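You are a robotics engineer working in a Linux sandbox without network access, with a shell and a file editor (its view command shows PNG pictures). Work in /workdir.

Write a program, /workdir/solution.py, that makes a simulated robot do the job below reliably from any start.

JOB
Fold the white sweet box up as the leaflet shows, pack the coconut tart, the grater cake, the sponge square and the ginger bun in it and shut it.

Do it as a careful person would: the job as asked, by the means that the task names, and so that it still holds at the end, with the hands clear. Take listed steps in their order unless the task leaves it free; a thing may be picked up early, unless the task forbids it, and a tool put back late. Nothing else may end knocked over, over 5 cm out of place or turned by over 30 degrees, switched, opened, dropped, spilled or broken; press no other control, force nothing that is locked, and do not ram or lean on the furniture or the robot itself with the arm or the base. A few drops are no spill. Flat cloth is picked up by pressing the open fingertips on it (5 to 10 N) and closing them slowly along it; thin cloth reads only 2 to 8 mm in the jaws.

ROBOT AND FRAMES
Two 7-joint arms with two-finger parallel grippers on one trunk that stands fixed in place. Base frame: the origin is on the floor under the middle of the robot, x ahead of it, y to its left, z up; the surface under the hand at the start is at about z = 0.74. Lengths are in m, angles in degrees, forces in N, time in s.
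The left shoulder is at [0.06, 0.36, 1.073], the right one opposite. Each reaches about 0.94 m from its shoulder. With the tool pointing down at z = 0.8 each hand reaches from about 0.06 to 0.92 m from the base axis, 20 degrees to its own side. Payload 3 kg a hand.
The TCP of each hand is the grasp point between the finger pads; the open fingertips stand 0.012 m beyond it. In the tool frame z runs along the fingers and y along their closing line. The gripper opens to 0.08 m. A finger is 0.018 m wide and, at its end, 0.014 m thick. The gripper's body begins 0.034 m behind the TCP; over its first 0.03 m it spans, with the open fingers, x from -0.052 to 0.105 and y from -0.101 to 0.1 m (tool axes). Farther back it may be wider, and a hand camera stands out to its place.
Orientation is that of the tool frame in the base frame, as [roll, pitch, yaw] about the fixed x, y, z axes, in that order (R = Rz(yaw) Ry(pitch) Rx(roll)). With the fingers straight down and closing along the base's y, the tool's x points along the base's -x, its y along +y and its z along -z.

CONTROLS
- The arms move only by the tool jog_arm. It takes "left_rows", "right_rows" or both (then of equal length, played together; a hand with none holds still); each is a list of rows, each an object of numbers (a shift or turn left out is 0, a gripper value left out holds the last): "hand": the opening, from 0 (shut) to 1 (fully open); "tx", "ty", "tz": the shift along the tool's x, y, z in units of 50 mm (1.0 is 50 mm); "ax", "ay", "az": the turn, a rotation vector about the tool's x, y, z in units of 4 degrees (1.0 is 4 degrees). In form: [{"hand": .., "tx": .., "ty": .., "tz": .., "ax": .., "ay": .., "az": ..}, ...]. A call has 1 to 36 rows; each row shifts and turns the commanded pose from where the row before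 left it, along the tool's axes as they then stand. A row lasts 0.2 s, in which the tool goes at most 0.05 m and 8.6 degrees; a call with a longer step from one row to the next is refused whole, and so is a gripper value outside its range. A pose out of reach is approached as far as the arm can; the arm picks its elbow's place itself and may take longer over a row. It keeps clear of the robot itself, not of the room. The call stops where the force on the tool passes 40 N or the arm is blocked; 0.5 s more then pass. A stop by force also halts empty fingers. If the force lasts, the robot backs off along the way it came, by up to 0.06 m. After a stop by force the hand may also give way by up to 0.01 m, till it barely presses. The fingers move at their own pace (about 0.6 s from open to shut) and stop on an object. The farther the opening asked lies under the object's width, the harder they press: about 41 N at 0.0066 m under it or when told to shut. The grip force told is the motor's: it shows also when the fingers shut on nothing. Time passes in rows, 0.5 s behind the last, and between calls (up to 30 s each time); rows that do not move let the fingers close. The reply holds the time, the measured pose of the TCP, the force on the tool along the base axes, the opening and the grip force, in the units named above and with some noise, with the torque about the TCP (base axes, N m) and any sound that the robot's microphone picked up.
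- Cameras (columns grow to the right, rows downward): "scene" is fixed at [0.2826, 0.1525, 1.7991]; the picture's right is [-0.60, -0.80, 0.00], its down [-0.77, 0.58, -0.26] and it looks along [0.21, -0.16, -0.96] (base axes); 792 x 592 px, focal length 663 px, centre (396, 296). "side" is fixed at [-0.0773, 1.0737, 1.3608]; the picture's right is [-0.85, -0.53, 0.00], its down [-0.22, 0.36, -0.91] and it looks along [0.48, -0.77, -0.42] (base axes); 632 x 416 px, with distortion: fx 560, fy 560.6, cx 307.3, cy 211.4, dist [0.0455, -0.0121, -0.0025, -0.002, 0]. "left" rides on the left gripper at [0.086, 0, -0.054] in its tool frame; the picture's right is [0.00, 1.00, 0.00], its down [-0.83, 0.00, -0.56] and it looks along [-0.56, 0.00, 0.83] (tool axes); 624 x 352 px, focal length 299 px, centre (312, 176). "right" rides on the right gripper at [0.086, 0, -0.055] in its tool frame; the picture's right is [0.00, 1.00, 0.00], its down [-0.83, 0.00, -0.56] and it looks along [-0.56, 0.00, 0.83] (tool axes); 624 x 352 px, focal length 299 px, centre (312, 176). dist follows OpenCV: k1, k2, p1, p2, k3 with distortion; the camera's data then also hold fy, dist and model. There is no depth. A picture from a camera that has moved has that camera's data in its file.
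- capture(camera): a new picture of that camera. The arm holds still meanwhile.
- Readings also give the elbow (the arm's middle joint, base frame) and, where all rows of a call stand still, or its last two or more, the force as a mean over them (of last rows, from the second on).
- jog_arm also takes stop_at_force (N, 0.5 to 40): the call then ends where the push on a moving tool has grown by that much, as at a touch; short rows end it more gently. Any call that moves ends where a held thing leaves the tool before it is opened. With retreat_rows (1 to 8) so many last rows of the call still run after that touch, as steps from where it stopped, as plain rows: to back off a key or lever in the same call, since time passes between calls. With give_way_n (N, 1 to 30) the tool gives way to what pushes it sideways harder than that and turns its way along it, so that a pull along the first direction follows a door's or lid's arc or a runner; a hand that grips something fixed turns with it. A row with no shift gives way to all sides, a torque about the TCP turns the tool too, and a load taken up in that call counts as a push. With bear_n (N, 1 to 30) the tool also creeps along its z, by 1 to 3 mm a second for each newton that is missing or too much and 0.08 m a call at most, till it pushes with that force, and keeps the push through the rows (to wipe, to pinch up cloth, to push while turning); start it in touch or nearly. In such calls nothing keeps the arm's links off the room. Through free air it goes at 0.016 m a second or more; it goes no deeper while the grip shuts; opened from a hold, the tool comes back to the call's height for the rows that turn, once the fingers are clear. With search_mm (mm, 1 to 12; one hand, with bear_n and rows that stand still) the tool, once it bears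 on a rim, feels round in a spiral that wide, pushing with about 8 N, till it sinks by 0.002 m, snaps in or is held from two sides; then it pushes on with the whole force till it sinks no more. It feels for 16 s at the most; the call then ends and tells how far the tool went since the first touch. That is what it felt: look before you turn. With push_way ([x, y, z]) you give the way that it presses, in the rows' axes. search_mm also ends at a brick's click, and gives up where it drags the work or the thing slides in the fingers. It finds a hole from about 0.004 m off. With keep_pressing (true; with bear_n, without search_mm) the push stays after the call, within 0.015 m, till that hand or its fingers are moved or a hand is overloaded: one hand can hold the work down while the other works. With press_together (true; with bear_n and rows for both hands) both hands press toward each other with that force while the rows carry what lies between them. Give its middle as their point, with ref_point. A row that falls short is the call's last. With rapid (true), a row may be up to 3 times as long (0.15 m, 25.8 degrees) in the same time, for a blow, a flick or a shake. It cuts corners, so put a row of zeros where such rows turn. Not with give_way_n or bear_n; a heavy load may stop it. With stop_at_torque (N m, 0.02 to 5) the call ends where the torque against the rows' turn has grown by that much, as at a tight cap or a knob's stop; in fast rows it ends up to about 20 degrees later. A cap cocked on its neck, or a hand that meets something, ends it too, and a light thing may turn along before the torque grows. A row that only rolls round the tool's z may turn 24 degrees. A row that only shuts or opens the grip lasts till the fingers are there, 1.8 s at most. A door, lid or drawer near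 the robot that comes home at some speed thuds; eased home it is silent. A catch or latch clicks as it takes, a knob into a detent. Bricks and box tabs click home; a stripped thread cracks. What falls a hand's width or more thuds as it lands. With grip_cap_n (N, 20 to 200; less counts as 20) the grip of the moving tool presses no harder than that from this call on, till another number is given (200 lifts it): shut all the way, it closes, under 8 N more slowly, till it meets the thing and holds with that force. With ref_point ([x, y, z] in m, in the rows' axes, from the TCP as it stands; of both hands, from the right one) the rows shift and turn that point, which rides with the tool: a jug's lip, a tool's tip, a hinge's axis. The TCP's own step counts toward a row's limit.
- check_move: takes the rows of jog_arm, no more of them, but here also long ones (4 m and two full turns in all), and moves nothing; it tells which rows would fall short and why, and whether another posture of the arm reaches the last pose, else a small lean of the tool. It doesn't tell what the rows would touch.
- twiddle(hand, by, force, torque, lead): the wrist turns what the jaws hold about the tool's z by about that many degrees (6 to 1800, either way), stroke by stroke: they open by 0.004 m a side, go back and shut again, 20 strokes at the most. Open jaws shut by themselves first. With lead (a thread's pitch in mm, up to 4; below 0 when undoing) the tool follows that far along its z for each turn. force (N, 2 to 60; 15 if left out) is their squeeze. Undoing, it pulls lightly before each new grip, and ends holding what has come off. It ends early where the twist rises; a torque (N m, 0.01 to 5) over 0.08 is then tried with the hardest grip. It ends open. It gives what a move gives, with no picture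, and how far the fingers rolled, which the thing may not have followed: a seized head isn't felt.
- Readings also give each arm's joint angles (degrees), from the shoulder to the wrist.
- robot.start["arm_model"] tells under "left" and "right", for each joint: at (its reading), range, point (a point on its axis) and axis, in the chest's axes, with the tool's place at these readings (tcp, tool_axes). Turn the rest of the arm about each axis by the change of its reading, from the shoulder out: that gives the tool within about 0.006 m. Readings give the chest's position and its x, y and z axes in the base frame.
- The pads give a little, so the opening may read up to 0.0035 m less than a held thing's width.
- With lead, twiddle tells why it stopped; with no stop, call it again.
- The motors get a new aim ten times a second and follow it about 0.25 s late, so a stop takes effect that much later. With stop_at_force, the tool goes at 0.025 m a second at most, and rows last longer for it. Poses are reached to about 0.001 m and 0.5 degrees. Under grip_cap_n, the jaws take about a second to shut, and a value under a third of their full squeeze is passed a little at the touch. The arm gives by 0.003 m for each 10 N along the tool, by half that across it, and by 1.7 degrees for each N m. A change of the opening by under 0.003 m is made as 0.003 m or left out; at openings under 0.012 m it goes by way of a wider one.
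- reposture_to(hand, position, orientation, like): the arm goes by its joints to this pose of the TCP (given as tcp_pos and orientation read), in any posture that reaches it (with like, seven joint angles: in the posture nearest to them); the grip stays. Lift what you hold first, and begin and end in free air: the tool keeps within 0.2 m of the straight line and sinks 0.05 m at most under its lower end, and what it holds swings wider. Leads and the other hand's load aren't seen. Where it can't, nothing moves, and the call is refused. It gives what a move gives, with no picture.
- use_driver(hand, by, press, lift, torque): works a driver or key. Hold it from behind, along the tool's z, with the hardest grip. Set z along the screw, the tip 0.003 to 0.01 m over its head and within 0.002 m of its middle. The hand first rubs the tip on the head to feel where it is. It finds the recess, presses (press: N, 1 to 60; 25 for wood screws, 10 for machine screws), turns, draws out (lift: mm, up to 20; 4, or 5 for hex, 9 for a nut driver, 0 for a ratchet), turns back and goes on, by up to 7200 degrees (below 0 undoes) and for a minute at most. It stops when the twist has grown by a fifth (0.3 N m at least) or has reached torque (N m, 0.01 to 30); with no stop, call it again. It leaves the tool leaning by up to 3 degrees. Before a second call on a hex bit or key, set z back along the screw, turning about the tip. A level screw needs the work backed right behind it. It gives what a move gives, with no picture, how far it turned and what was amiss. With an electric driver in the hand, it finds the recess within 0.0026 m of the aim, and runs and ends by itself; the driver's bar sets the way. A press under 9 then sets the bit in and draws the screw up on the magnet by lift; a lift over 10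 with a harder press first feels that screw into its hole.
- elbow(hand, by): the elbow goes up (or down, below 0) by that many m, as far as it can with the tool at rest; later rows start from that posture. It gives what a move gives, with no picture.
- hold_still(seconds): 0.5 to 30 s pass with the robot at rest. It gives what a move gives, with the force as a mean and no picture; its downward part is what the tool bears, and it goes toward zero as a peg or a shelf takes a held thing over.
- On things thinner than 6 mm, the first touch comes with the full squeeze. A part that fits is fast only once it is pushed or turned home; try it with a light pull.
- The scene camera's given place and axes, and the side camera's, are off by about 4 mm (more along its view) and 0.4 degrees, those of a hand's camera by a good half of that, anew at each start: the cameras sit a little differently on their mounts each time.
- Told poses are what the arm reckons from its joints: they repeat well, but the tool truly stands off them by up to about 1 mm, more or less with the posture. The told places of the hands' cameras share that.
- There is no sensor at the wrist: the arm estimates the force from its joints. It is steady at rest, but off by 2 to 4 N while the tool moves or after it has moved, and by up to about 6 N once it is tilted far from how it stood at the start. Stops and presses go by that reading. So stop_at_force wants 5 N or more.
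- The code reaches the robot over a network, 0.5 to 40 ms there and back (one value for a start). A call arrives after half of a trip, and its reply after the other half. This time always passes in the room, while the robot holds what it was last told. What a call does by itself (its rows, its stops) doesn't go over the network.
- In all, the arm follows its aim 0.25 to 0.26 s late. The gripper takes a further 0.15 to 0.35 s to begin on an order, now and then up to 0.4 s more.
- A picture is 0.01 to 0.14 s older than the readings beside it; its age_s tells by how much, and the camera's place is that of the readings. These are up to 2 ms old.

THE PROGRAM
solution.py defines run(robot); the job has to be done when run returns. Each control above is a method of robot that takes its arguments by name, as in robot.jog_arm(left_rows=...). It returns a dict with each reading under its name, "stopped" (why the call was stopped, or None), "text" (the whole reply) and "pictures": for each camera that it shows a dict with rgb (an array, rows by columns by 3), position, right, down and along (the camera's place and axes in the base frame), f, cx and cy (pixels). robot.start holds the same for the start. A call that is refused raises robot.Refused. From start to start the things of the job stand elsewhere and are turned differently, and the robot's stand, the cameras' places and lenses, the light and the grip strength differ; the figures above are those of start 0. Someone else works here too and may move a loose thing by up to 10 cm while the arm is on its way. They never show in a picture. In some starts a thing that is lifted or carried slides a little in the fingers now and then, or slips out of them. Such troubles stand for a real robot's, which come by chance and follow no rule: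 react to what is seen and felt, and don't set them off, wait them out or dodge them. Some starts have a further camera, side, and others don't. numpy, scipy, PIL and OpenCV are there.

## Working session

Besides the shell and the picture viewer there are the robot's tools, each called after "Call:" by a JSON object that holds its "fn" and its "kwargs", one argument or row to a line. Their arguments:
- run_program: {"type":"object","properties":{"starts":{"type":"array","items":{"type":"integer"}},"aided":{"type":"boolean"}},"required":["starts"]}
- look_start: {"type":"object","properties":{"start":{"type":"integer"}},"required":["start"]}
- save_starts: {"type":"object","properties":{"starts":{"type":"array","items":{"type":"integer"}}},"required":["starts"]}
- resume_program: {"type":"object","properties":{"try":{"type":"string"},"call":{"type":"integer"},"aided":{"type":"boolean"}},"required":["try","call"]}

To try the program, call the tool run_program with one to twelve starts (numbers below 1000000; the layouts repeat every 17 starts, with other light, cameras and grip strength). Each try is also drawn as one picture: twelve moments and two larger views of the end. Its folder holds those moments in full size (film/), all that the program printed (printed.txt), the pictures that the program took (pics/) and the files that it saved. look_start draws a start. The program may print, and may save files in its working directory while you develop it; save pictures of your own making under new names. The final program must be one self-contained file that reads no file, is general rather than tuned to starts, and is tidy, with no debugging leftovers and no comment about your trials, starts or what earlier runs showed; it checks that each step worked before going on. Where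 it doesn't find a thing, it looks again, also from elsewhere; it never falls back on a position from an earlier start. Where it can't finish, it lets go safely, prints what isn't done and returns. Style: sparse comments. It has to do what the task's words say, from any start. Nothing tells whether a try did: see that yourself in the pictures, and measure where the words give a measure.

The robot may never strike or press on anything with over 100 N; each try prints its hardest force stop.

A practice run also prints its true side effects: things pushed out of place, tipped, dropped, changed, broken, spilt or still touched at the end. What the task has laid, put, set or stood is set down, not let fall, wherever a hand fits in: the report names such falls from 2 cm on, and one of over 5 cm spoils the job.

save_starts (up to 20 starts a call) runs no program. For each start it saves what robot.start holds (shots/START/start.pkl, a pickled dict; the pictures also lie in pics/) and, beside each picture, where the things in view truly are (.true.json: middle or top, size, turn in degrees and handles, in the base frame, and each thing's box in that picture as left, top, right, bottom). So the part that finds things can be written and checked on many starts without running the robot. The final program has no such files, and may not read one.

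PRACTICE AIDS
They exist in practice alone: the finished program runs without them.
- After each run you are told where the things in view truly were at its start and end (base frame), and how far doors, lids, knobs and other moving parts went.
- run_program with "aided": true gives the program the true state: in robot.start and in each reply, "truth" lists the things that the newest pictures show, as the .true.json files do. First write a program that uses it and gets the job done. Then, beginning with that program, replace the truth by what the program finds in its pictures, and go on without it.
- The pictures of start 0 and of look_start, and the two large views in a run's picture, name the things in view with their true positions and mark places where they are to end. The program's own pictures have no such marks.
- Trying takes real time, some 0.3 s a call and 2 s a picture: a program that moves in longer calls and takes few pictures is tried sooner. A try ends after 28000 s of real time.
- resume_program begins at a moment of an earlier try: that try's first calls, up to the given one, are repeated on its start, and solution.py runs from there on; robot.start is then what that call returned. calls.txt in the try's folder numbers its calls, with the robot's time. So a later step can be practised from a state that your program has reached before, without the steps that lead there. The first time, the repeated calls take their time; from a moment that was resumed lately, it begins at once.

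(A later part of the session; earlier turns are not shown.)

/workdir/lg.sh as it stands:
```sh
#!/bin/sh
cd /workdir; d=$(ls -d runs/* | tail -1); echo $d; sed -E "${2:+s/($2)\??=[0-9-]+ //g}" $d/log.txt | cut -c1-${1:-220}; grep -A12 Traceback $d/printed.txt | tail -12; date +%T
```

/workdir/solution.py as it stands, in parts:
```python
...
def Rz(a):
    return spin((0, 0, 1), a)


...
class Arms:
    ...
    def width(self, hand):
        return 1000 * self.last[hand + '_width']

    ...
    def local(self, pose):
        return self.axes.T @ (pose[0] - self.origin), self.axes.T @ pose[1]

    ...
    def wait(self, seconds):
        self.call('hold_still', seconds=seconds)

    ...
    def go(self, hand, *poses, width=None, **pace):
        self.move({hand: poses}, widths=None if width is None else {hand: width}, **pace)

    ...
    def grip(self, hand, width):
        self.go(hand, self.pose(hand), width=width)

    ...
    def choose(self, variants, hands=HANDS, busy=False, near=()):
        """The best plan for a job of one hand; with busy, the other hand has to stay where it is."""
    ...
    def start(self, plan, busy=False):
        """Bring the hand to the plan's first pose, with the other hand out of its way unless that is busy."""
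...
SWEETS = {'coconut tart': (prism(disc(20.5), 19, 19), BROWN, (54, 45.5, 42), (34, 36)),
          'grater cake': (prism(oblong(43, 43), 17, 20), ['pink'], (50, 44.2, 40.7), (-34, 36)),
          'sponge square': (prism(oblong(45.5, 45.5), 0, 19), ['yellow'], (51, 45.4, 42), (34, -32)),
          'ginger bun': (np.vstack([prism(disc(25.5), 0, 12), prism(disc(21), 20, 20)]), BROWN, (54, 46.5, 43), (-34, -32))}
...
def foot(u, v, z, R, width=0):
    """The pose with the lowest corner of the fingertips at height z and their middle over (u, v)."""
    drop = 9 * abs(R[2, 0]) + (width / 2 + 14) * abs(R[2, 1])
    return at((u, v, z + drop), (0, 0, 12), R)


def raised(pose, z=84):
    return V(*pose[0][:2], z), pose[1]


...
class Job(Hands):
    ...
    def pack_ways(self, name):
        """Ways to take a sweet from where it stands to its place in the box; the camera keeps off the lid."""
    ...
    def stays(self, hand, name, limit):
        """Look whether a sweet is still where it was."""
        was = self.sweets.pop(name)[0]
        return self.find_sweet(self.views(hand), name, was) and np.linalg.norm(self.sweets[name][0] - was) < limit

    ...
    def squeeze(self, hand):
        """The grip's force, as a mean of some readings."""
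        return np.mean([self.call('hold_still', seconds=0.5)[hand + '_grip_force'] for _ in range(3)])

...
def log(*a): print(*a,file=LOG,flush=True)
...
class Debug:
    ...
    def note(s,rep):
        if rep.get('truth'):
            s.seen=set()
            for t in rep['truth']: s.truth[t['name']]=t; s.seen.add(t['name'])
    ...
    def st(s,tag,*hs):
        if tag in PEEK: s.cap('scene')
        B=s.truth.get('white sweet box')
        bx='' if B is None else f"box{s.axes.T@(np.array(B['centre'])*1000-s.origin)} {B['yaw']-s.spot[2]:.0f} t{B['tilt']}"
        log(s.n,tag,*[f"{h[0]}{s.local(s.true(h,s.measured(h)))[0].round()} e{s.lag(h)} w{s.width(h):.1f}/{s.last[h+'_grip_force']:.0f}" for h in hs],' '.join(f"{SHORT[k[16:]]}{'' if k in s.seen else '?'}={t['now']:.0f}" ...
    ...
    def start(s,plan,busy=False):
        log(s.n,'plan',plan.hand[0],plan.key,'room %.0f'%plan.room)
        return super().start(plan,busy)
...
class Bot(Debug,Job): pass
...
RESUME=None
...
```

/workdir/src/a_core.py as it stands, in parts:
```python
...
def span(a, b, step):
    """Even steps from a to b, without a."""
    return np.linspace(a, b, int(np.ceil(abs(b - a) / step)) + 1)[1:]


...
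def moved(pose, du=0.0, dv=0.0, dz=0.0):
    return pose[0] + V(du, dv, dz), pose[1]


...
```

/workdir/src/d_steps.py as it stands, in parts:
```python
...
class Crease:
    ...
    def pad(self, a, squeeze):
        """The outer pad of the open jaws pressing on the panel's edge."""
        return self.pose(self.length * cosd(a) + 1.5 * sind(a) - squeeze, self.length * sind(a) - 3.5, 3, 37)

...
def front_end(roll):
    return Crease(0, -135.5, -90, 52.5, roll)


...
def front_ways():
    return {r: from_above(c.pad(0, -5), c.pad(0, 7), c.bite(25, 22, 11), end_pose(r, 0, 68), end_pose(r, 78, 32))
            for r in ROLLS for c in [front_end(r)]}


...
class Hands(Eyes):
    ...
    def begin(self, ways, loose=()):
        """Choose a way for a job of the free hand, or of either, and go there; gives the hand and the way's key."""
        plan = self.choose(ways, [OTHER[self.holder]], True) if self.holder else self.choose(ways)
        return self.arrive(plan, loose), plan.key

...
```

View /tmp/m.png

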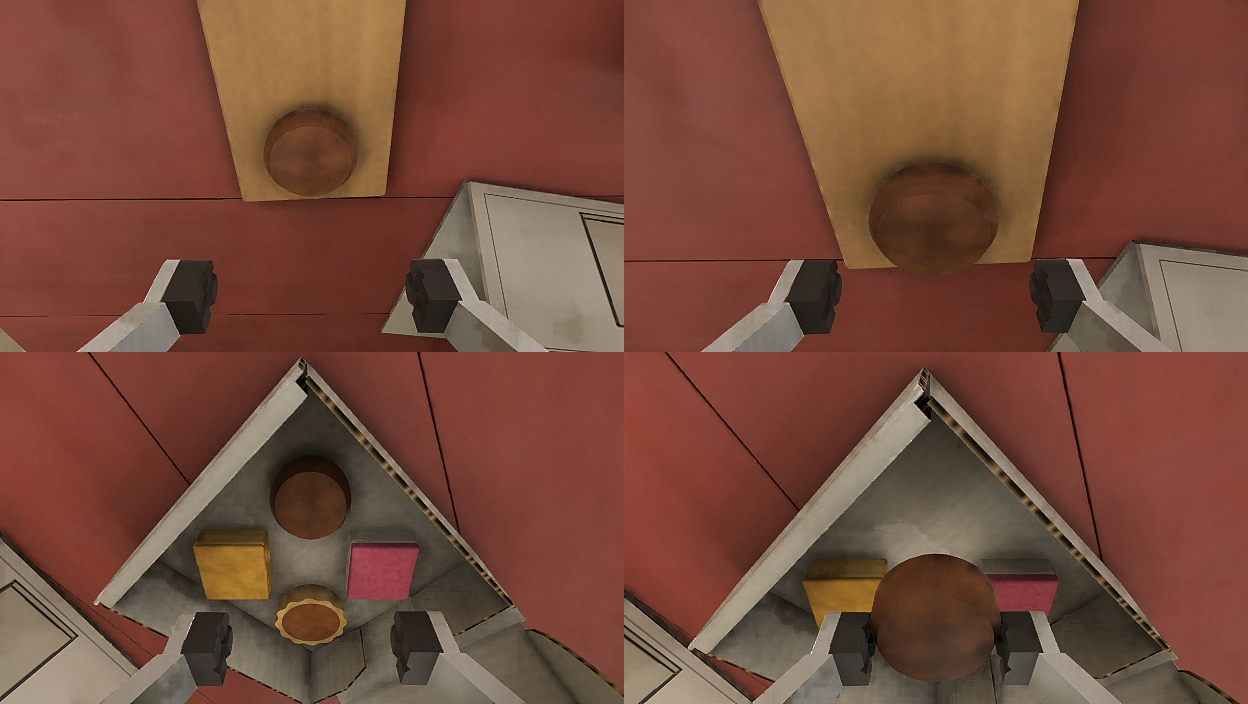

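```bash
cd /workdir; cat x.sh; grep -n "== pack" runs/104_start11/log.txt; cat > src/t_x.py <<'EOF'
import base64
def run(robot):
    b=Bot(robot); b.note(robot.start)
    n,blob=RESUME; st,*_=pickle.loads(base64.b64decode(blob)); b.n=n
    for k,v in st.items(): setattr(b,k,v)
    for name,widths,rolls in (('ginger bun',(52,51,50,49,48,47,46),(0,)),('coconut tart',(50,48,47,46,45),(0,)),('grater cake',(47,46,45,44,43,42,41),(0,90)),('sponge square',(48,47,46,45,44,43),(0,90))):
        plan=b.choose(b.pack_ways(name),near=('board',*SWEETS)); hand=b.start(plan); b.grip(hand,68); b.stays(hand,name,12)
        point,turn=b.sweets[name]; p=b.local((point,np.eye(3)))[0]
        for roll in rolls:
          for h in ((8,3.5) if len(rolls)==1 else (3.5,)):
            g=foot(*p[:2],p[2]+h,plan.poses[1][1]@Rz(roll))
            b.go(hand,raised(g,110),width=62); b.go(hand,g,step=15)
            out=[]
            for w in widths:
                b.grip(hand,w+6); b.wait(0.7); b.grip(hand,w); b.wait(0.7)
                f=b.squeeze(hand); out.append(f'{w}>{b.width(hand):.1f}/{f:.1f}')
                if f>2.8: break
            log(name,roll,h,' '.join(out))
            b.grip(hand,62); b.wait(0.7); b.go(hand,raised(g,110))
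EOF
./x.sh runs/104_start11/state436.pkl 436; tail -c 200 solution.py | head -c 10; ls runs/104_start11/state4*
```

```text
#!/bin/sh
# x.sh pkl n: build the experiment t_x on a saved state
cd /workdir/src; cat a_core.py b_box.py c_sight.py d_steps.py dbg.py t_x.py > ../solution.py; cd ..
python - "$@" <<'PY'
import sys,base64
d,n=sys.argv[1:3]
open('/workdir/solution.py','a').write(f"\nRESUME=({n},{base64.b64encode(open(d,'rb').read())!r})\n")
PY
173:436 == pack coconut tart t=622
188:470 == pack grater cake t=663
204:509 == pack sponge square t=708
220:548 == pack ginger bun t=755
UKEdAc2AAAruns/104_start11/state402.pkl
runs/104_start11/state436.pkl
runs/104_start11/state470.pkl
```

Call:
{"fn": "resume_program", "kwargs": {
  "try": "104_start11",
  "call": 436,
  "aided": true
}}

```text
start 11: the program ran to its end; ended at 1026 s after 354 calls; force stops 0; side effects: none; picture: runs/105_start11/film.png
truly, at the start (base frame, m): white sweet box middle [0.574, 0.115, 0.741], turned 11.0 degrees; coconut tart middle [0.527, -0.385, 0.762], turned -12.0 degrees; white sweet box inside top [0.573, 0.116, 0.743], turned 11.0 degrees; grater cake middle [0.544, -0.305, 0.762], turned -8.0 degrees; sponge square middle [0.562, -0.225, 0.762], turned -17.0 degrees; ginger bun middle [0.579, -0.145, 0.762], turned -12.0 degrees; cooling board middle [0.553, -0.265, 0.746], turned -12.0 degrees; white sweet box left side middle [0.469, 0.094, 0.741], turned to 0.0 degrees (shut 90.0, open 0.0); white sweet box left front ear middle [0.491, -0.016, 0.741], turned to -0.0 degrees (shut 90.0, open 0.0); white sweet box left back ear middle [0.448, 0.203, 0.741], turned to 0.0 degrees (shut 90.0, open 0.0); white sweet box front wall middle [0.595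, 0.005, 0.741], turned to -0.0 degrees (shut 90.0, open 0.0); white sweet box wall top middle [0.6, -0.022, 0.741], turned to -0.0 degrees (shut 90.0, open 0.0); white sweet box inner wall middle [0.606, -0.049, 0.741], turned to 0.0 degrees (shut 90.0, open 0.0); white sweet box back wall middle [0.552, 0.224, 0.741], turned to -0.0 degrees (shut 90.0, open 0.0); white sweet box left lid wing middle [0.437, 0.313, 0.741], turned to 0.0 degrees (shut 90.0, open 0.0); white sweet box right side middle [0.678, 0.135, 0.741], turned to 0.0 degrees (shut 90.0, open 0.0)
truly, at the end (base frame, m): white sweet box middle [0.559, 0.119, 0.741], turned 20.0 degrees; coconut tart middle [0.526, -0.385, 0.762], turned -11.0 degrees; white sweet box inside top [0.559, 0.121, 0.743], turned 20.0 degrees; grater cake middle [0.542, -0.305, 0.762], turned -12.0 degrees; sponge square middle [0.562, -0.224, 0.762], turned -14.0 degrees; ginger bun middle [0.578, -0.145, 0.762], turned -11.0 degrees; cooling board middle [0.553, -0.265, 0.746], turned -12.0 degrees; white sweet box lid flap middle [0.499, 0.286, 0.926], turned to 100.2 degrees (shut 90.0, open 0.0); white sweet box right lid wing middle [0.59, 0.286, 0.858], turned to 61.7 degrees (shut 90.0, open 0.0); white sweet box lid middle [0.505, 0.269, 0.848], turned to 19.7 degrees (shut 90.0, open 0.0); white sweet box left front ear middle [0.539, 0.023, 0.766], turned to 89.6 degrees (shut 90.0, open 0.0); white sweet box wall top middle [0.588, 0.041, 0.791], turned to 85.1 degrees (shut 90.0, open 0.0); white sweet box front wall middle [0.589, 0.038, 0.766], turned to 89.4 degrees (shut 90.0, open 0.0); white sweet box inner wall middle [0.587, 0.044, 0.767], turned to 94.0 degrees (shut 90.0, open 0.0); white sweet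 box left lid wing middle [0.429, 0.227, 0.858], turned to 61.7 degrees (shut 90.0, open 0.0); white sweet box right front ear middle [0.637, 0.059, 0.767], turned to 89.6 degrees (shut 90.0, open 0.0)
truly, parts that move: white sweet box left side turns from 90 (shut) to 0 (open) degrees: 0 at the start, -0.1 to 157 on the way, 89.1 at the end; white sweet box left front ear turns from 90 (shut) to 0 (open) degrees: -0 at the start, -58.6 to 108.3 on the way, 89.6 at the end; white sweet box left back ear turns from 90 (shut) to 0 (open) degrees: 0 at the start, -58.9 to 154.5 on the way, 88.2 at the end; white sweet box front wall turns from 90 (shut) to 0 (open) degrees: -0 at the start, -1.6 to 90.5 on the way, 89.4 at the end; white sweet box wall top turns from 90 (shut) to 0 (open) degrees: -0 at the start, -0.1 to 97.8 on the way, 85.1 at the end; white sweet box inner wall turns from 90 (shut) to 0 (open) degrees: 0 at the start, 0 to 104.3 on the way, 94 at the end; white sweet box back wall turns from 90 (shut) to 0 (open) degrees: -0 at the start, -0.9 to 43.2 on the way, 43.1 at the end; white sweet box left lid wing turns from 90 (shut) to 0 (open) degrees: 0 at the start, 0 to 121.5 on the way, 61.7 at the end
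```

```bash
cd /workdir; ./lg.sh 200 | grep -v "find\|plan" | cut -c1-160
```

```text
runs/105_start11
465 jog_arm TEXT [] STOP stopped in row 1 (right hand): the held thing left the tool; the commanded pose is now the measured one
480 jog_arm TEXT [] STOP stopped in row 1 (right hand): the held thing left the tool; the commanded pose is now the measured one
488 jog_arm TEXT [] STOP stopped in row 1 (right hand): the held thing left the tool; the commanded pose is now the measured one
ginger bun 0 8 52>52.2/0.0 51>51.3/0.1 50>49.3/1.2 49>47.7/0.9 48>48.0/0.9 47>46.0/1.9 46>46.1/0.9
ginger bun 0 3.5 52>52.1/0.1 51>51.2/0.0 50>50.0/0.0 49>49.1/0.0 48>48.1/1.9 47>45.6/2.4 46>44.8/1.9
565 jog_arm TEXT [] STOP stopped in row 1 (right hand): the held thing left the tool; the commanded pose is now the measured one
580 jog_arm TEXT [] STOP stopped in row 1 (right hand): the held thing left the tool; the commanded pose is now the measured one
588 jog_arm TEXT [] STOP stopped in row 1 (right hand): the held thing left the tool; the commanded pose is now the measured one
coconut tart 0 8 50>50.0/0.9 48>46.9/1.6 47>47.3/1.4 46>45.1/2.4 45>45.0/2.8
608 jog_arm TEXT [] STOP stopped in row 1 (right hand): the held thing left the tool; the commanded pose is now the measured one
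616 jog_arm TEXT [] STOP stopped in row 1 (right hand): the held thing left the tool; the commanded pose is now the measured one
coconut tart 0 3.5 50>50.0/1.9 48>47.3/2.7 47>47.6/3.4
grater cake 0 3.5 47>47.5/0.0 46>46.5/0.1 45>44.5/0.1 44>44.5/0.0 43>43.0/2.4 42>41.8/0.0 41>41.4/2.4
grater cake 90 3.5 47>47.4/0.0 46>46.4/0.2 45>44.0/4.3
sponge square 0 3.5 48>47.9/0.1 47>46.9/0.1 46>46.0/0.1 45>45.1/0.9 44>44.5/0.1 43>42.7/1.0
sponge square 90 3.5 48>47.7/0.1 47>47.2/1.5 46>47.1/0.1 45>44.3/3.9
13:32:03
```

```bash
cd /workdir; sed -n '/== fold_front/,/TROUBLE/p' runs/104_start6/log.txt | sed -E 's/(LB|RB|BW|LID|FL|RW|LW)\??=[0-9-]+(\([0-9]+\))? //g' | cut -c1-170 | sed -n '1,70p'
```

```text
199 == fold_front t=291
199 carry [600.5 341.9   5.7] [560. 270. -20.]
199 plan l 0 room 86
204 look ls d2 sh0.87 [599. 340.   5.] err[ 1.  -0.8 -0.3]  0.4s
208 seize l[85. 40. 49.] e[-0.   0.4 -0.4] w2.3/38 LS=85 LF?=-28 RS=86 RF=-10 box[-0.9  0.8  2. ] 1 t0
214 look ls d1 sh0.96 [560. 270. -20.] err[ 0.2 -0.9 -0.1]  0.4s
214 make_room front 6.3s
214 plan l (0, 126, 90, 18, 180) room 30
218 look ls d1 sh0.97 [560. 271. -20.] err[-0.1 -0.2 -0.1]  0.4s
221 hold l[  1. 130.  17.] e[ 0.7 -0.   6.7] w69.6/0 LS=85 LF?=-28 RS=86 RF?=-10 box[0.1 0.2 1. ] 0 t0
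221 == fold_ear 1 -1 t=325
221 plan r -90 room 69
224 look rl d1 sh0.90 [561. 270. -20.] err[ 0.6 -0.6 -0.1]  0.2s
228 seize r[  91. -125.   39.] e[-0.4 -0.4 -0.4] w2.6/38 LS?=85 LF?=-28 RS=86 RF=-10 box[-0.8  0.4  2. ] 0 t0
230 ear r[ 43. -68.  43.] e[-1.1  1.7  0.1] w2.6/38 LS?=85 LF?=-28 RS=86 RF=108 box[0.2 0.7 2. ] 0 t0
236 look rl d1 sh0.91 [561. 270. -20.] err[-0.7 -0.7  0. ] RF=60(60)~3.2 0.5s
236 == fold_ear -1 -1 t=345
236 plan r 90 room 37
239 look rl d1 sh0.91 [561. 270. -20.] err[-1.2 -1.5 -0.2]  0.2s
243 seize r[-102. -121.   39.] e[ 0.4  0.2 -0. ] w2.6/38 LS=86 LF=-25 RS?=85 RF?=60 box[0.6 1.8 2. ] 0 t0
245 ear r[-43. -68.  43.] e[0.8 1.6 0.5] w2.6/38 LS=86 LF=108 RS?=85 RF=60 box[-0.3  1.5  2. ] 0 t0
251 look rl d1 sh0.91 [561. 271. -20.] err[ 0.1 -0.1  0. ] LF=61(60)~3.2 0.3s
251 == raise_front t=365
251 plan r 180 room 30
254 look rl d1 sh0.88 [561. 270. -20.] err[ 0.  -0.8 -0.2]  0.2s
257 squeeze r[   1. -150.   15.] e[ 0.8 -3.7  3. ] w75.2/5 LS?=86 LF=60 RS?=85 RF=60 box[-0.3  0.7  2. ] 0 t0
259 stroke r[   1. -124.   59.] e[ 1.3 -2.2  1.9] w74.9/4 LS?=86 LF=60 WT=27 IW=33 RS?=85 RF=60 box[0.6 4.2 1. ] 0 t0
263 look rl d3 sh0.88 [562. 273. -20.] err[-1.3 -1.  -0.4] WT=21(11)~2.3 IW=3(14) 0.4s
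267 shut r[  -0. -175.   33.] e[-0.1  2.9  7.7] w8.9/38 LS?=86 LF=60 WT=11 IW=26 RS?=85 RF=60 box[0.9 1.3 2. ] 0 t0
269 flip r[   0. -158.   53.] e[ 0.1 -2.1  0.4] w2.0/38 LS?=86 LF=60 FW=2 WT=30 IW=37 RS?=85 RF=60 box[0.3 0.  1. ] 0 t0
271 front up r[ -1. -78. 101.] e[-0.6 -0.4  0.5] w2.0/38 LS?=86 LF=85 FW=78 WT=16 IW=17 RS?=85 RF=85 box[0.3 0.  1. ] 0 t0
277 look rl d1 sh0.92 [562. 273. -20.] err[-0.5 -0.3 -0. ] FW=38(40)~2.0 WT=26(14)~4.8 IW=6(17) LF=63(68) 0.6s
277 plan r 180 room 53
280 look rl d0 sh0.94 [563. 272. -20.] err[-0.2 -0.6 -0. ] WT=26(14) IW=6(17) RF=61(66) 0.3s
283 roll r[   0. -145.   94.] e[0.3 0.4 0.1] w52.1/0 LS?=86 LF=78 FW=61 WT=20 IW=24 RS?=85 RF=77 box[0.  0.6 1. ] -0 t0
284 roll r[  -0. -114.   89.] e[-0.1  1.6  2.3] w52.1/0 LS?=86 LF=84 FW=76 WT=30 IW=35 RS?=85 RF=84 box[0.  0.6 1. ] -0 t0
285 roll r[ -0. -94.  78.] e[-0.1  3.1  6. ] w52.1/1 LS?=86 LF=104 FW=89 WT=32 IW=43 RS?=85 RF=106 box[0.  0.6 1. ] -0 t0
286 roll r[  0. -87.  72.] e[ 0.1  2.1 11.4] w51.2/0 LS=78 LF=113 FW=95 WT=33 IW=46 RS?=85 RF=116 box[0.  0.6 1. ] -0 t0
287 eased r[ -0. -96.  75.] e[-0.1  1.8  2.4] w52.1/0 LS?=78 LF=97 FW=86 WT=35 IW=50 RS?=85 RF=101 box[0.  0.6 1. ] -0 t0
288 roll r[ -0. -88.  70.] e[-0.1  1.1  9.6] w50.8/0 LS?=78 LF=106 FW=93 WT=36 IW=51 RS=80 RF=110 box[0.  0.6 1. ] -0 t0
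289 eased r[  0. -96.  73.] e[0.  1.6 1.2] w52.1/0 LS?=78 LF=89 FW=86 WT=38 IW=51 RS?=80 RF=89 box[0.  0.6 1. ] -0 t0
290 roll r[  0. -88.  67.] e[0.5 1.2 7.3] w51.2/0 LS?=78 LF=96 FW=91 WT=38 IW=58 RS=81 RF=96 box[0.  0.6 1. ] -0 t0
291 roll r[  1. -86.  62.] e[ 1.1  3.5 12. ] w51.5/0 LS?=78 LF=94 FW=91 WT=31 IW=79 RS=82 RF=94 box[0.  0.6 1. ] -0 t0
292 eased r[ -0. -95.  65.] e[-0.3  2.9  3.5] w52.5/2 LS?=78 LF=89 FW=85 WT=32 IW=78 RS?=82 RF=88 box[-0.6 -0.7  2. ] -0 t0
293 roll r[  0. -87.  54.] e[0.3 2.5 3.8] w52.1/0 LS?=78 LF=93 FW=91 WT=37 IW=92 RS=84 RF=93 box[-0.6 -0.7  1. ] -0 t0
294 roll r[  0. -91.  51.] e[0.2 5.  8.1] w52.8/2 LS?=78 LF=89 FW=88 WT=38 IW=99 RS=84 RF=89 box[-0.6 -0.7  1. ] -0 t0
295 eased r[  -1. -100.   58.] e[-1.   4.1  2.9] w53.1/4 LS?=78 LF=89 FW=88 WT=36 IW=100 RS=85 RF=89 box[-0.8 -2.9  2. ] -0 t0
296 roll r[ -0. -94.  47.] e[-0.2  2.6  4. ] w52.1/1 LS?=78 LF=89 FW=89 WT=36 IW=108 RS=85 RF=89 box[-0.8 -2.9  1. ] -0 t0
298 hooked r[ -0. -74.  29.] e[-0.1  0.4  0.2] w36.3/2 LS?=78 LF=89 FW=89 WT=27 IW=112 RS=86 RF=89 box[-0.8 -2.9  2. ] -0 t0
303 pinched r[  1. -83.  27.] e[ 0.7  0.5 -0.7] w22.1/33 LS?=86 LF=90 FW=90 WT=38 IW=126 RS=87 RF=90 box[-0.5 -3.8 25. ] -0 t13
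307 pinched r[  0. -83.  23.] e[ 0.2  0.3 -0.4] w8.6/38 LS?=86 LF=90 FW=91 WT=58 IW=122 RS=88 RF=90 box[-0.6 -0.7  2. ] -0 t1
309 palm r[  1. -82.  23.] e[0.7 1.6 7.7] w14.9/4 LS?=86 LF=90 FW=90 WT=50 IW=121 RS=88 RF=90 box[-0.2 -1.6  1. ] -0 t0
311 slot r[  1. -82.  22.] e[0.9 1.3 7.4] w11.6/8 LS?=86 LF=90 FW=90 WT=55 IW=121 RS=88 RF=90 box[ 0.4 -0.3  2. ] -0 t1
314 palm r[  1. -82.  23.] e[0.8 1.8 8.5] w14.9/4 LS?=86 LF=90 FW=90 WT=53 IW=119 RS=88 RF=90 box[ 0.7 -1.3  1. ] -0 t0
316 slot r[  1. -81.  22.] e[1.  2.6 8.3] w10.6/7 LS?=86 LF=90 FW=90 WT=57 IW=120 RS=88 RF=90 box[1. 1. 3.] -1 t1
319 palm r[  1. -81.  23.] e[1.1 2.4 6.6] w13.2/4 LS?=86 LF=90 FW=90 WT=54 IW=120 RS=88 RF=90 box[1.3 0.  2. ] -0 t0
321 slot r[  1. -81.  23.] e[1.1 2.1 6.5] w11.9/7 LS?=86 LF=90 FW=90 WT=55 IW=121 RS=88 RF=90 box[1.3 0.  2. ] -0 t0
324 palm r[  1. -81.  22.] e[1.  2.6 9.4] w14.9/4 LS?=86 LF=90 FW=90 WT=54 IW=118 RS=88 RF=90 box[ 0.7 -1.3  1. ] -0 t0
326 slot r[  1. -80.  22.] e[1.1 3.2 9. ] w8.6/38 LS?=86 LF=90 FW=90 WT=59 IW=121 RS=88 RF=90 box[1.6 2.2 3. ] -0 t1
329 palm r[  1. -81.  22.] e[ 0.9  2.5 10.2] w14.5/3 LS?=86 LF=90 FW=90 WT=57 IW=116 RS=88 RF=90 box[ 0.4 -0.3  2. ] -0 t0
331 slot r[  1. -81.  22.] e[ 1.4  2.6 10. ] w10.9/7 LS?=86 LF=90 FW=90 WT=61 IW=117 RS=88 RF=90 box[1.6 2.2 6. ] -0 t3
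334 palm r[  1. -81.  22.] e[1.  2.6 7.4] w14.5/3 LS?=86 LF=90 FW=90 WT=58 IW=115 RS=88 RF=90 box[ 0.7 -1.3  2. ] -0 t0
336 slot r[  1. -81.  22.] e[1.2 2.2 7.1] w8.9/38 LS?=86 LF=90 FW=90 WT=61 IW=119 RS=88 RF=90 box[1. 1. 2.] -0 t0
339 TROUBLE the tabs do not click
353 == fold_front t=512
353 carry [572.6 297.2 -20.2] [560. 270. -20.]
353 plan l 0 room 85
358 look ls d1 sh0.96 [572. 297. -20.] err[ 0.4 -1.2 -0.2] WT=38(34) IW=43(74) RF=57(83) LF=58(86) 0.4s
362 seize l[85. 40. 50.] e[-0.1 -0.2  0. ] w2.3/38 LS=88 LF?=86 FW=48 WT=34 IW=74 RS=85 RF=83 box[-0.5  0.1  2. ] 0 t0
368 look ls d1 sh0.95 [560. 269. -20.] err[-0.4 -1.4 -0.3] WT=38(34) IW=44(74) RF=57(82) LF=58(85) 0.4s
```

```bash
cd /workdir; sed -n '/front up/,/ top /p' runs/104_start9/log.txt | sed -E 's/(LB|RB|BW|LID|FL|RW|LW)\??=[0-9-]+(\([0-9]+\))? //g' | cut -c1-170 | sed -n '4,24p'
```

```text
284 look rl d1 sh0.89 [562. 203.   4.] err[ 0.5 -0.4 -0. ]  0.3s
287 roll r[   0. -184.   85.] e[ 0.2 -0.4  0.2] w52.1/0 RS?=85 LS?=86 FW=38 RF=63 IW=5 LF=66 WT=29 box[-0.5  0.5  1. ] -0 t0
288 roll r[   0. -146.   95.] e[ 0.3 -0.4  0.5] w52.1/0 RS?=85 LS?=86 FW=57 RF=75 IW=8 LF=76 WT=39 box[-0.5  0.5  1. ] -0 t0
289 roll r[   0. -116.   89.] e[0.1 0.4 1.9] w51.9/0 RS?=85 LS?=86 FW=70 RF=82 IW=13 LF=82 WT=55 box[-0.5  0.5  1. ] -0 t0
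290 roll r[  0. -96.  76.] e[0.2 1.8 4.2] w52.4/0 RS?=85 LS?=86 FW=83 RF=101 IW=18 LF=97 WT=64 box[-0.5  0.5  1. ] -0 t0
291 roll r[ -0. -88.  63.] e[0.  1.2 3. ] w52.1/0 RS?=85 LS=88 FW=88 RF=92 IW=16 LF=92 WT=83 box[-0.5  0.5  1. ] -0 t0
292 roll r[  0. -88.  54.] e[0.3 1.4 4.5] w52.1/0 RS?=85 LS=90 FW=89 RF=90 IW=20 LF=90 WT=98 box[-0.5  0.5  1. ] -0 t0
293 roll r[  0. -93.  48.] e[0.2 3.3 4.7] w53.0/1 RS?=85 LS=90 FW=89 RF=90 IW=43 LF=90 WT=98 box[-0.5  0.5  1. ] -0 t0
295 hooked r[ -0. -72.  31.] e[-0.2  1.7  1.8] w36.3/1 RS?=85 LS=90 FW=88 RF=90 IW=46 LF=90 WT=97 box[-0.5  0.5  1. ] -0 t0
300 pinched r[  0. -84.  29.] e[ 0.3 -0.1  1.3] w19.1/22 RS=90 LS?=90 FW=90 RF=90 IW=81 LF=90 WT=83 box[ 0.1 -5.6  2. ] -0 t0
304 pinched r[  1. -84.  24.] e[ 0.5 -0.1  1. ] w9.2/13 RS=90 LS?=90 FW=90 RF=90 IW=110 LF=90 WT=70 box[-0.6 -0.5  2. ] -0 t0
306 jog_arm TEXT ['heard: click, click'] STOP None
306 palm r[  1. -82.  19.] e[0.8 1.  4.5] w14.3/0 RS=90 LS?=90 FW=90 RF=90 IW=98 LF=90 WT=81 box[-0.6 -0.5  2. ] -0 t0
308 slot r[  1. -83.  20.] e[0.9 0.6 4.6] w11.0/2 RS=90 LS?=90 FW=90 RF=90 IW=98 LF=90 WT=81 box[-0.6 -0.5  2. ] -0 t0
311 top r[  0. -82.  19.] e[0.3 1.3 6.9] w13.4/0 RS=90 LS?=90 FW=90 RF=90 IW=95 LF=90 WT=84 box[-0.6 -0.5  1. ] -0 t0
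```

```bash
cd /workdir; for d in runs/093_* runs/10[014]_*; do awk -v d=$(basename $d) 'function g(k,  m){ if (match($0," "k"[?]?=[-0-9]+")) {m=substr($0,RSTART,RLENGTH); sub(/.*=/,"",m); return m} else return 0} /== raise_front/{on=1; printf "\n%s ", d} /== fold_lid|TROUBLE/{on=0} on&&/ (stroke|shut|flip|front up|hooked|pinched|top) /{printf "%s:%s/%s ", substr($2,1,3), g("WT"), g("IW")} on&&/ squeeze /{match($0,/e\[[^]]*\] w[^ ]*/); printf "{%s} ", substr($0,RSTART+6,RLENGTH-6)} on&&/ eased /{printf "E "}' $d/log.txt; done | tr -s ' ' | cut -c1-220
```

```text
093_start0 { -5.3 1.7] w61.8/5} str:44/15 shu:21/12 fli:48/17 fro:32/6 hoo:97/46 hoo:96/46 hoo:97/48 pin:71/109 
093_start10 { -5.4 2.1] w61.1/5} str:4/0 { -5.4 1.7] w61.4/7} str:46/17 shu:24/13 fli:47/18 fro:30/6 hoo:97/44 hoo:97/45 hoo:97/49 pin:97/61 
093_start7 { -5.3 2.3] w60.8/5} str:44/16 shu:21/12 fli:47/18 fro:34/7 hoo:97/42 hoo:97/44 hoo:97/47 pin:75/105 top:82/97 
100_start0 { -4.8 3. ] w74.8/5} str:43/17 shu:21/15 fli:46/19 fro:27/7 E hoo:97/49 pin:70/110 top:71/109 pin:70/110 top:71/109 pin:70/110 
100_start10 { -4.2 2.4] w75.7/5} str:43/16 shu:21/12 fli:48/18 fro:29/6 hoo:98/46 pin:72/108 top:87/94 
100_start2 { -3.9 2.4] w75.8/4} str:4/0 { -4.7 2.3] w76.1/6} str:44/15 shu:24/11 fli:47/16 fro:30/5 hoo:97/48 pin:70/110 top:70/107 pin:70/110 top:72/108 pin:82/98 top:89/92 
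100_start4 { -4.6 2.5] w75.4/5} str:43/18 shu:21/12 fli:46/18 fro:29/7 E hoo:97/47 pin:80/85 top:72/109 pin:81/99 top:86/94 
100_start8 { -4.4 2.1] w75.6/4} str:2/0 { -5.2 2. ] w76.3/6} str:45/14 shu:25/8 fli:50/14 fro:34/4 hoo:97/46 pin:87/75 top:84/79 pin:72/109 top:71/103 pin:70/110 top:72/108 
101_start0 { -4.3 2.1] w74.8/4} str:43/16 shu:22/12 fli:47/18 fro:32/7 hoo:97/48 pin:72/108 top:82/97 
101_start10 { -4.1 2.7] w75.7/4} str:44/15 shu:21/10 fli:49/17 fro:31/5 hoo:97/47 pin:71/109 top:82/97 
101_start3 { -3.7 2.5] w74.6/4} str:42/16 shu:19/13 fli:46/20 fro:30/8 hoo:97/47 pin:79/102 top:86/93 
101_start8 { -4.1 2.2] w76.0/5} str:4/0 { -5.5 2.1] w76.3/7} str:46/16 shu:26/11 fli:48/16 fro:31/6 hoo:98/44 pin:84/80 pin:71/109 top:81/98 
104_start11 { -4. 2.4] w75.0/4} str:45/15 shu:23/11 fli:48/16 fro:32/6 hoo:97/47 pin:76/104 top:86/93 
104_start2 { -4.3 2.7] w75.8/4} str:43/16 shu:20/10 fli:48/17 fro:33/6 hoo:97/46 pin:71/109 top:84/96 
104_start5 { -4. 2.4] w75.2/4} str:45/16 shu:24/12 fli:47/18 fro:32/7 hoo:97/47 pin:73/107 top:82/97 
104_start6 { -3.7 3. ] w75.2/5} str:27/33 shu:11/26 fli:30/37 fro:16/17 E E E E hoo:27/112 pin:38/126 pin:58/122 
104_start9 { -3.9 2.7] w75.7/5} str:44/16 shu:21/9 fli:48/16 fro:32/6 hoo:97/46 pin:83/81 pin:70/110 top:84/95 
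```

```bash
cd /workdir; cat > src/t_x.py <<'EOF'
import base64
PROFILE=(5,8,7,5)
def run(robot):
    b=Bot(robot); b.note(robot.start)
    n,blob=RESUME; st,aim,*_=pickle.loads(base64.b64decode(blob)); b.n=n
    for k,v in st.items(): setattr(b,k,v)
    b.aim[b.holder]=aim[b.holder]
    hand,roll=b.begin(front_ways()); c=front_end(roll)
    b.grip(hand,74); b.go(hand,moved(c.pad(0,-5),dz=6)); b.go(hand,c.pad(0,-5),c.pad(0,PROFILE[0]),step=3); b.st('squeeze',hand)
    A=[*span(0,14,1.5),*span(14,60,4)]
    for i in range(0,len(A),2):
        b.go(hand,*[c.pad(a,np.interp(a,(4,12,25,45),PROFILE)) for a in A[i:i+2]],step=5); b.st('a%d'%A[i:i+2][-1],hand)
EOF
./x.sh runs/104_start6/state251.pkl 251
```

```text
(no output)
```

Call:
{"fn": "resume_program", "kwargs": {
  "try": "104_start6",
  "call": 251,
  "aided": true
}}

```text
start 6: the program ran to its end; ended at 384 s after 17 calls; force stops 0; side effects: sweet box inner is still touched; sweet box back is still touched; picture: runs/106_start6/film.png
truly, at the start (base frame, m): white sweet box middle [0.603, 0.341, 0.741], turned 6.0 degrees; coconut tart middle [0.766, 0.051, 0.762], turned 108.0 degrees; white sweet box inside top [0.603, 0.343, 0.743], turned 6.0 degrees; grater cake middle [0.688, 0.025, 0.762], turned 112.0 degrees; sponge square middle [0.61, 0.0, 0.762], turned 103.0 degrees; ginger bun middle [0.532, -0.026, 0.762], turned 108.0 degrees; white sweet box left side middle [0.498, 0.33, 0.741], turned to 0.0 degrees (shut 90.0, open 0.0); white sweet box left back ear middle [0.487, 0.441, 0.741], turned to 0.0 degrees (shut 90.0, open 0.0); white sweet box left front ear middle [0.509, 0.218, 0.741], turned to -0.0 degrees (shut 90.0, open 0.0); cooling board middle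 [0.649, 0.013, 0.746], turned 108.0 degrees; white sweet box back wall middle [0.592, 0.452, 0.741], turned to -0.0 degrees (shut 90.0, open 0.0); white sweet box front wall middle [0.615, 0.231, 0.741], turned to -0.0 degrees (shut 90.0, open 0.0); white sweet box wall top middle [0.618, 0.203, 0.741], turned to -0.0 degrees (shut 90.0, open 0.0); white sweet box inner wall middle [0.62, 0.175, 0.741], turned to 0.0 degrees (shut 90.0, open 0.0); white sweet box left lid wing middle [0.485, 0.551, 0.741], turned to 0.0 degrees (shut 90.0, open 0.0); white sweet box right side middle [0.709, 0.352, 0.741], turned to 0.0 degrees (shut 90.0, open 0.0)
truly, at the end (base frame, m): white sweet box middle [0.563, 0.274, 0.741], turned -20.0 degrees; coconut tart middle [0.766, 0.051, 0.762], turned 108.0 degrees; white sweet box inside top [0.563, 0.276, 0.743], turned -20.0 degrees; grater cake middle [0.688, 0.025, 0.762], turned 112.0 degrees; sponge square middle [0.61, 0.0, 0.762], turned 103.0 degrees; ginger bun middle [0.532, -0.026, 0.762], turned 108.0 degrees; white sweet box back wall middle [0.6, 0.379, 0.741], turned to -0.1 degrees (shut 90.0, open 0.0); white sweet box inner wall middle [0.51, 0.13, 0.765], turned to 35.6 degrees (shut 90.0, open 0.0); white sweet box wall top middle [0.515, 0.144, 0.743], turned to 24.9 degrees (shut 90.0, open 0.0); white sweet box front wall middle [0.525, 0.169, 0.741], turned to -0.1 degrees (shut 90.0, open 0.0); white sweet box right front ear middle [0.584, 0.163, 0.768], turned to 60.3 degrees (shut 90.0, open 0.0); white sweet box left front ear middle [0.475, 0.202, 0.768], turned to 60.0 degrees (shut 90.0, open 0.0); white sweet box right back ear middle [0.644, 0.334, 0.768], turned to 88.9 degrees (shut 90.0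, open 0.0); white sweet box left back ear middle [0.539, 0.372, 0.768], turned to 88.3 degrees (shut 90.0, open 0.0); white sweet box lid middle [0.636, 0.479, 0.742], turned to 0.4 degrees (shut 90.0, open 0.0); white sweet box right lid wing middle [0.728, 0.449, 0.742], turned to 0.4 degrees (shut 90.0, open 0.0)
truly, parts that move: white sweet box left side turns from 90 (shut) to 0 (open) degrees: 0 at the start, -0.1 to 157.7 on the way, 86.4 at the end; white sweet box left back ear turns from 90 (shut) to 0 (open) degrees: 0 at the start, -61.6 to 154.7 on the way, 88.3 at the end; white sweet box left front ear turns from 90 (shut) to 0 (open) degrees: -0 at the start, -61.2 to 107.6 on the way, 60 at the end; white sweet box back wall turns from 90 (shut) to 0 (open) degrees: -0 at the start, -0.9 to 4 on the way, -0.1 at the end; white sweet box front wall turns from 90 (shut) to 0 (open) degrees: -0 at the start, -2 to 3.1 on the way, -0.1 at the end; white sweet box wall top turns from 90 (shut) to 0 (open) degrees: -0 at the start, -0.1 to 25 on the way, 24.9 at the end; white sweet box inner wall turns from 90 (shut) to 0 (open) degrees: 0 at the start, 0 to 35.6 on the way, 35.6 at the end; white sweet box left lid wing turns from 90 (shut) to 0 (open) degrees: 0 at the start, 0 to 1.4 on the way, 1.2 at the end
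```

```bash
cd /workdir; ./lg.sh 200 'LS|RS|LB|RB|LF|RF|RW|LW'
```

```text
runs/106_start6
251 plan r 180 room 30
254 look rl d1 sh0.88 [561. 270. -20.] err[-0.1 -0.8 -0.2]  0.3s
257 squeeze r[   1. -150.   15.] e[ 0.7 -3.8  3.2] w75.2/5 box[-0.1  0.8  2. ] 0 t0
258 a2 r[   1. -150.   15.] e[ 0.6 -3.7  0.7] w75.2/6 box[-0.1  0.8  2. ] 0 t0
259 a5 r[   0. -150.   15.] e[ 0.4 -3.8 -1.7] w75.2/5 box[-0.5  1.7  2. ] 0 t0
260 a8 r[   1. -148.   17.] e[ 0.6 -3.6 -2.7] w75.2/5 box[0.1 3.  2. ] 0 t0
261 a11 r[   1. -147.   20.] e[ 0.8 -4.1 -2.4] w75.2/6 FW=2 box[-0.2  4.   2. ] 0 t0
262 a14 r[   1. -147.   22.] e[ 0.9 -4.5 -2.4] w75.2/6 FW=3 box[-0.2  4.   2. ] 0 t0
263 a21 r[   1. -146.   29.] e[ 1.1 -4.7 -2. ] w75.2/6 FW=3 WT=5 IW=5 box[0.7 4.3 1. ] 0 t0
264 a29 r[   1. -144.   36.] e[ 1.1 -4.8 -1.9] w75.6/6 FW=3 WT=9 IW=9 box[0.7 4.3 1. ] 0 t0
265 a37 r[   1. -140.   43.] e[ 1.1 -4.3 -0.8] w75.6/6 FW=2 WT=15 IW=14 box[0.7 4.3 1. ] 0 t0
266 a44 r[   1. -136.   49.] e[ 0.9 -3.2 -0. ] w75.2/5 WT=22 IW=18 box[0.7 4.3 1. ] 0 t0
267 a52 r[   1. -129.   55.] e[ 0.9 -1.7  1.7] w74.9/4 WT=25 IW=27 box[0.7 4.3 1. ] 0 t0
268 a60 r[   1. -124.   59.] e[ 1.  -2.   1.9] w74.9/4 WT=25 IW=36 box[0.7 4.3 1. ] 0 t0
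13:42:09
```

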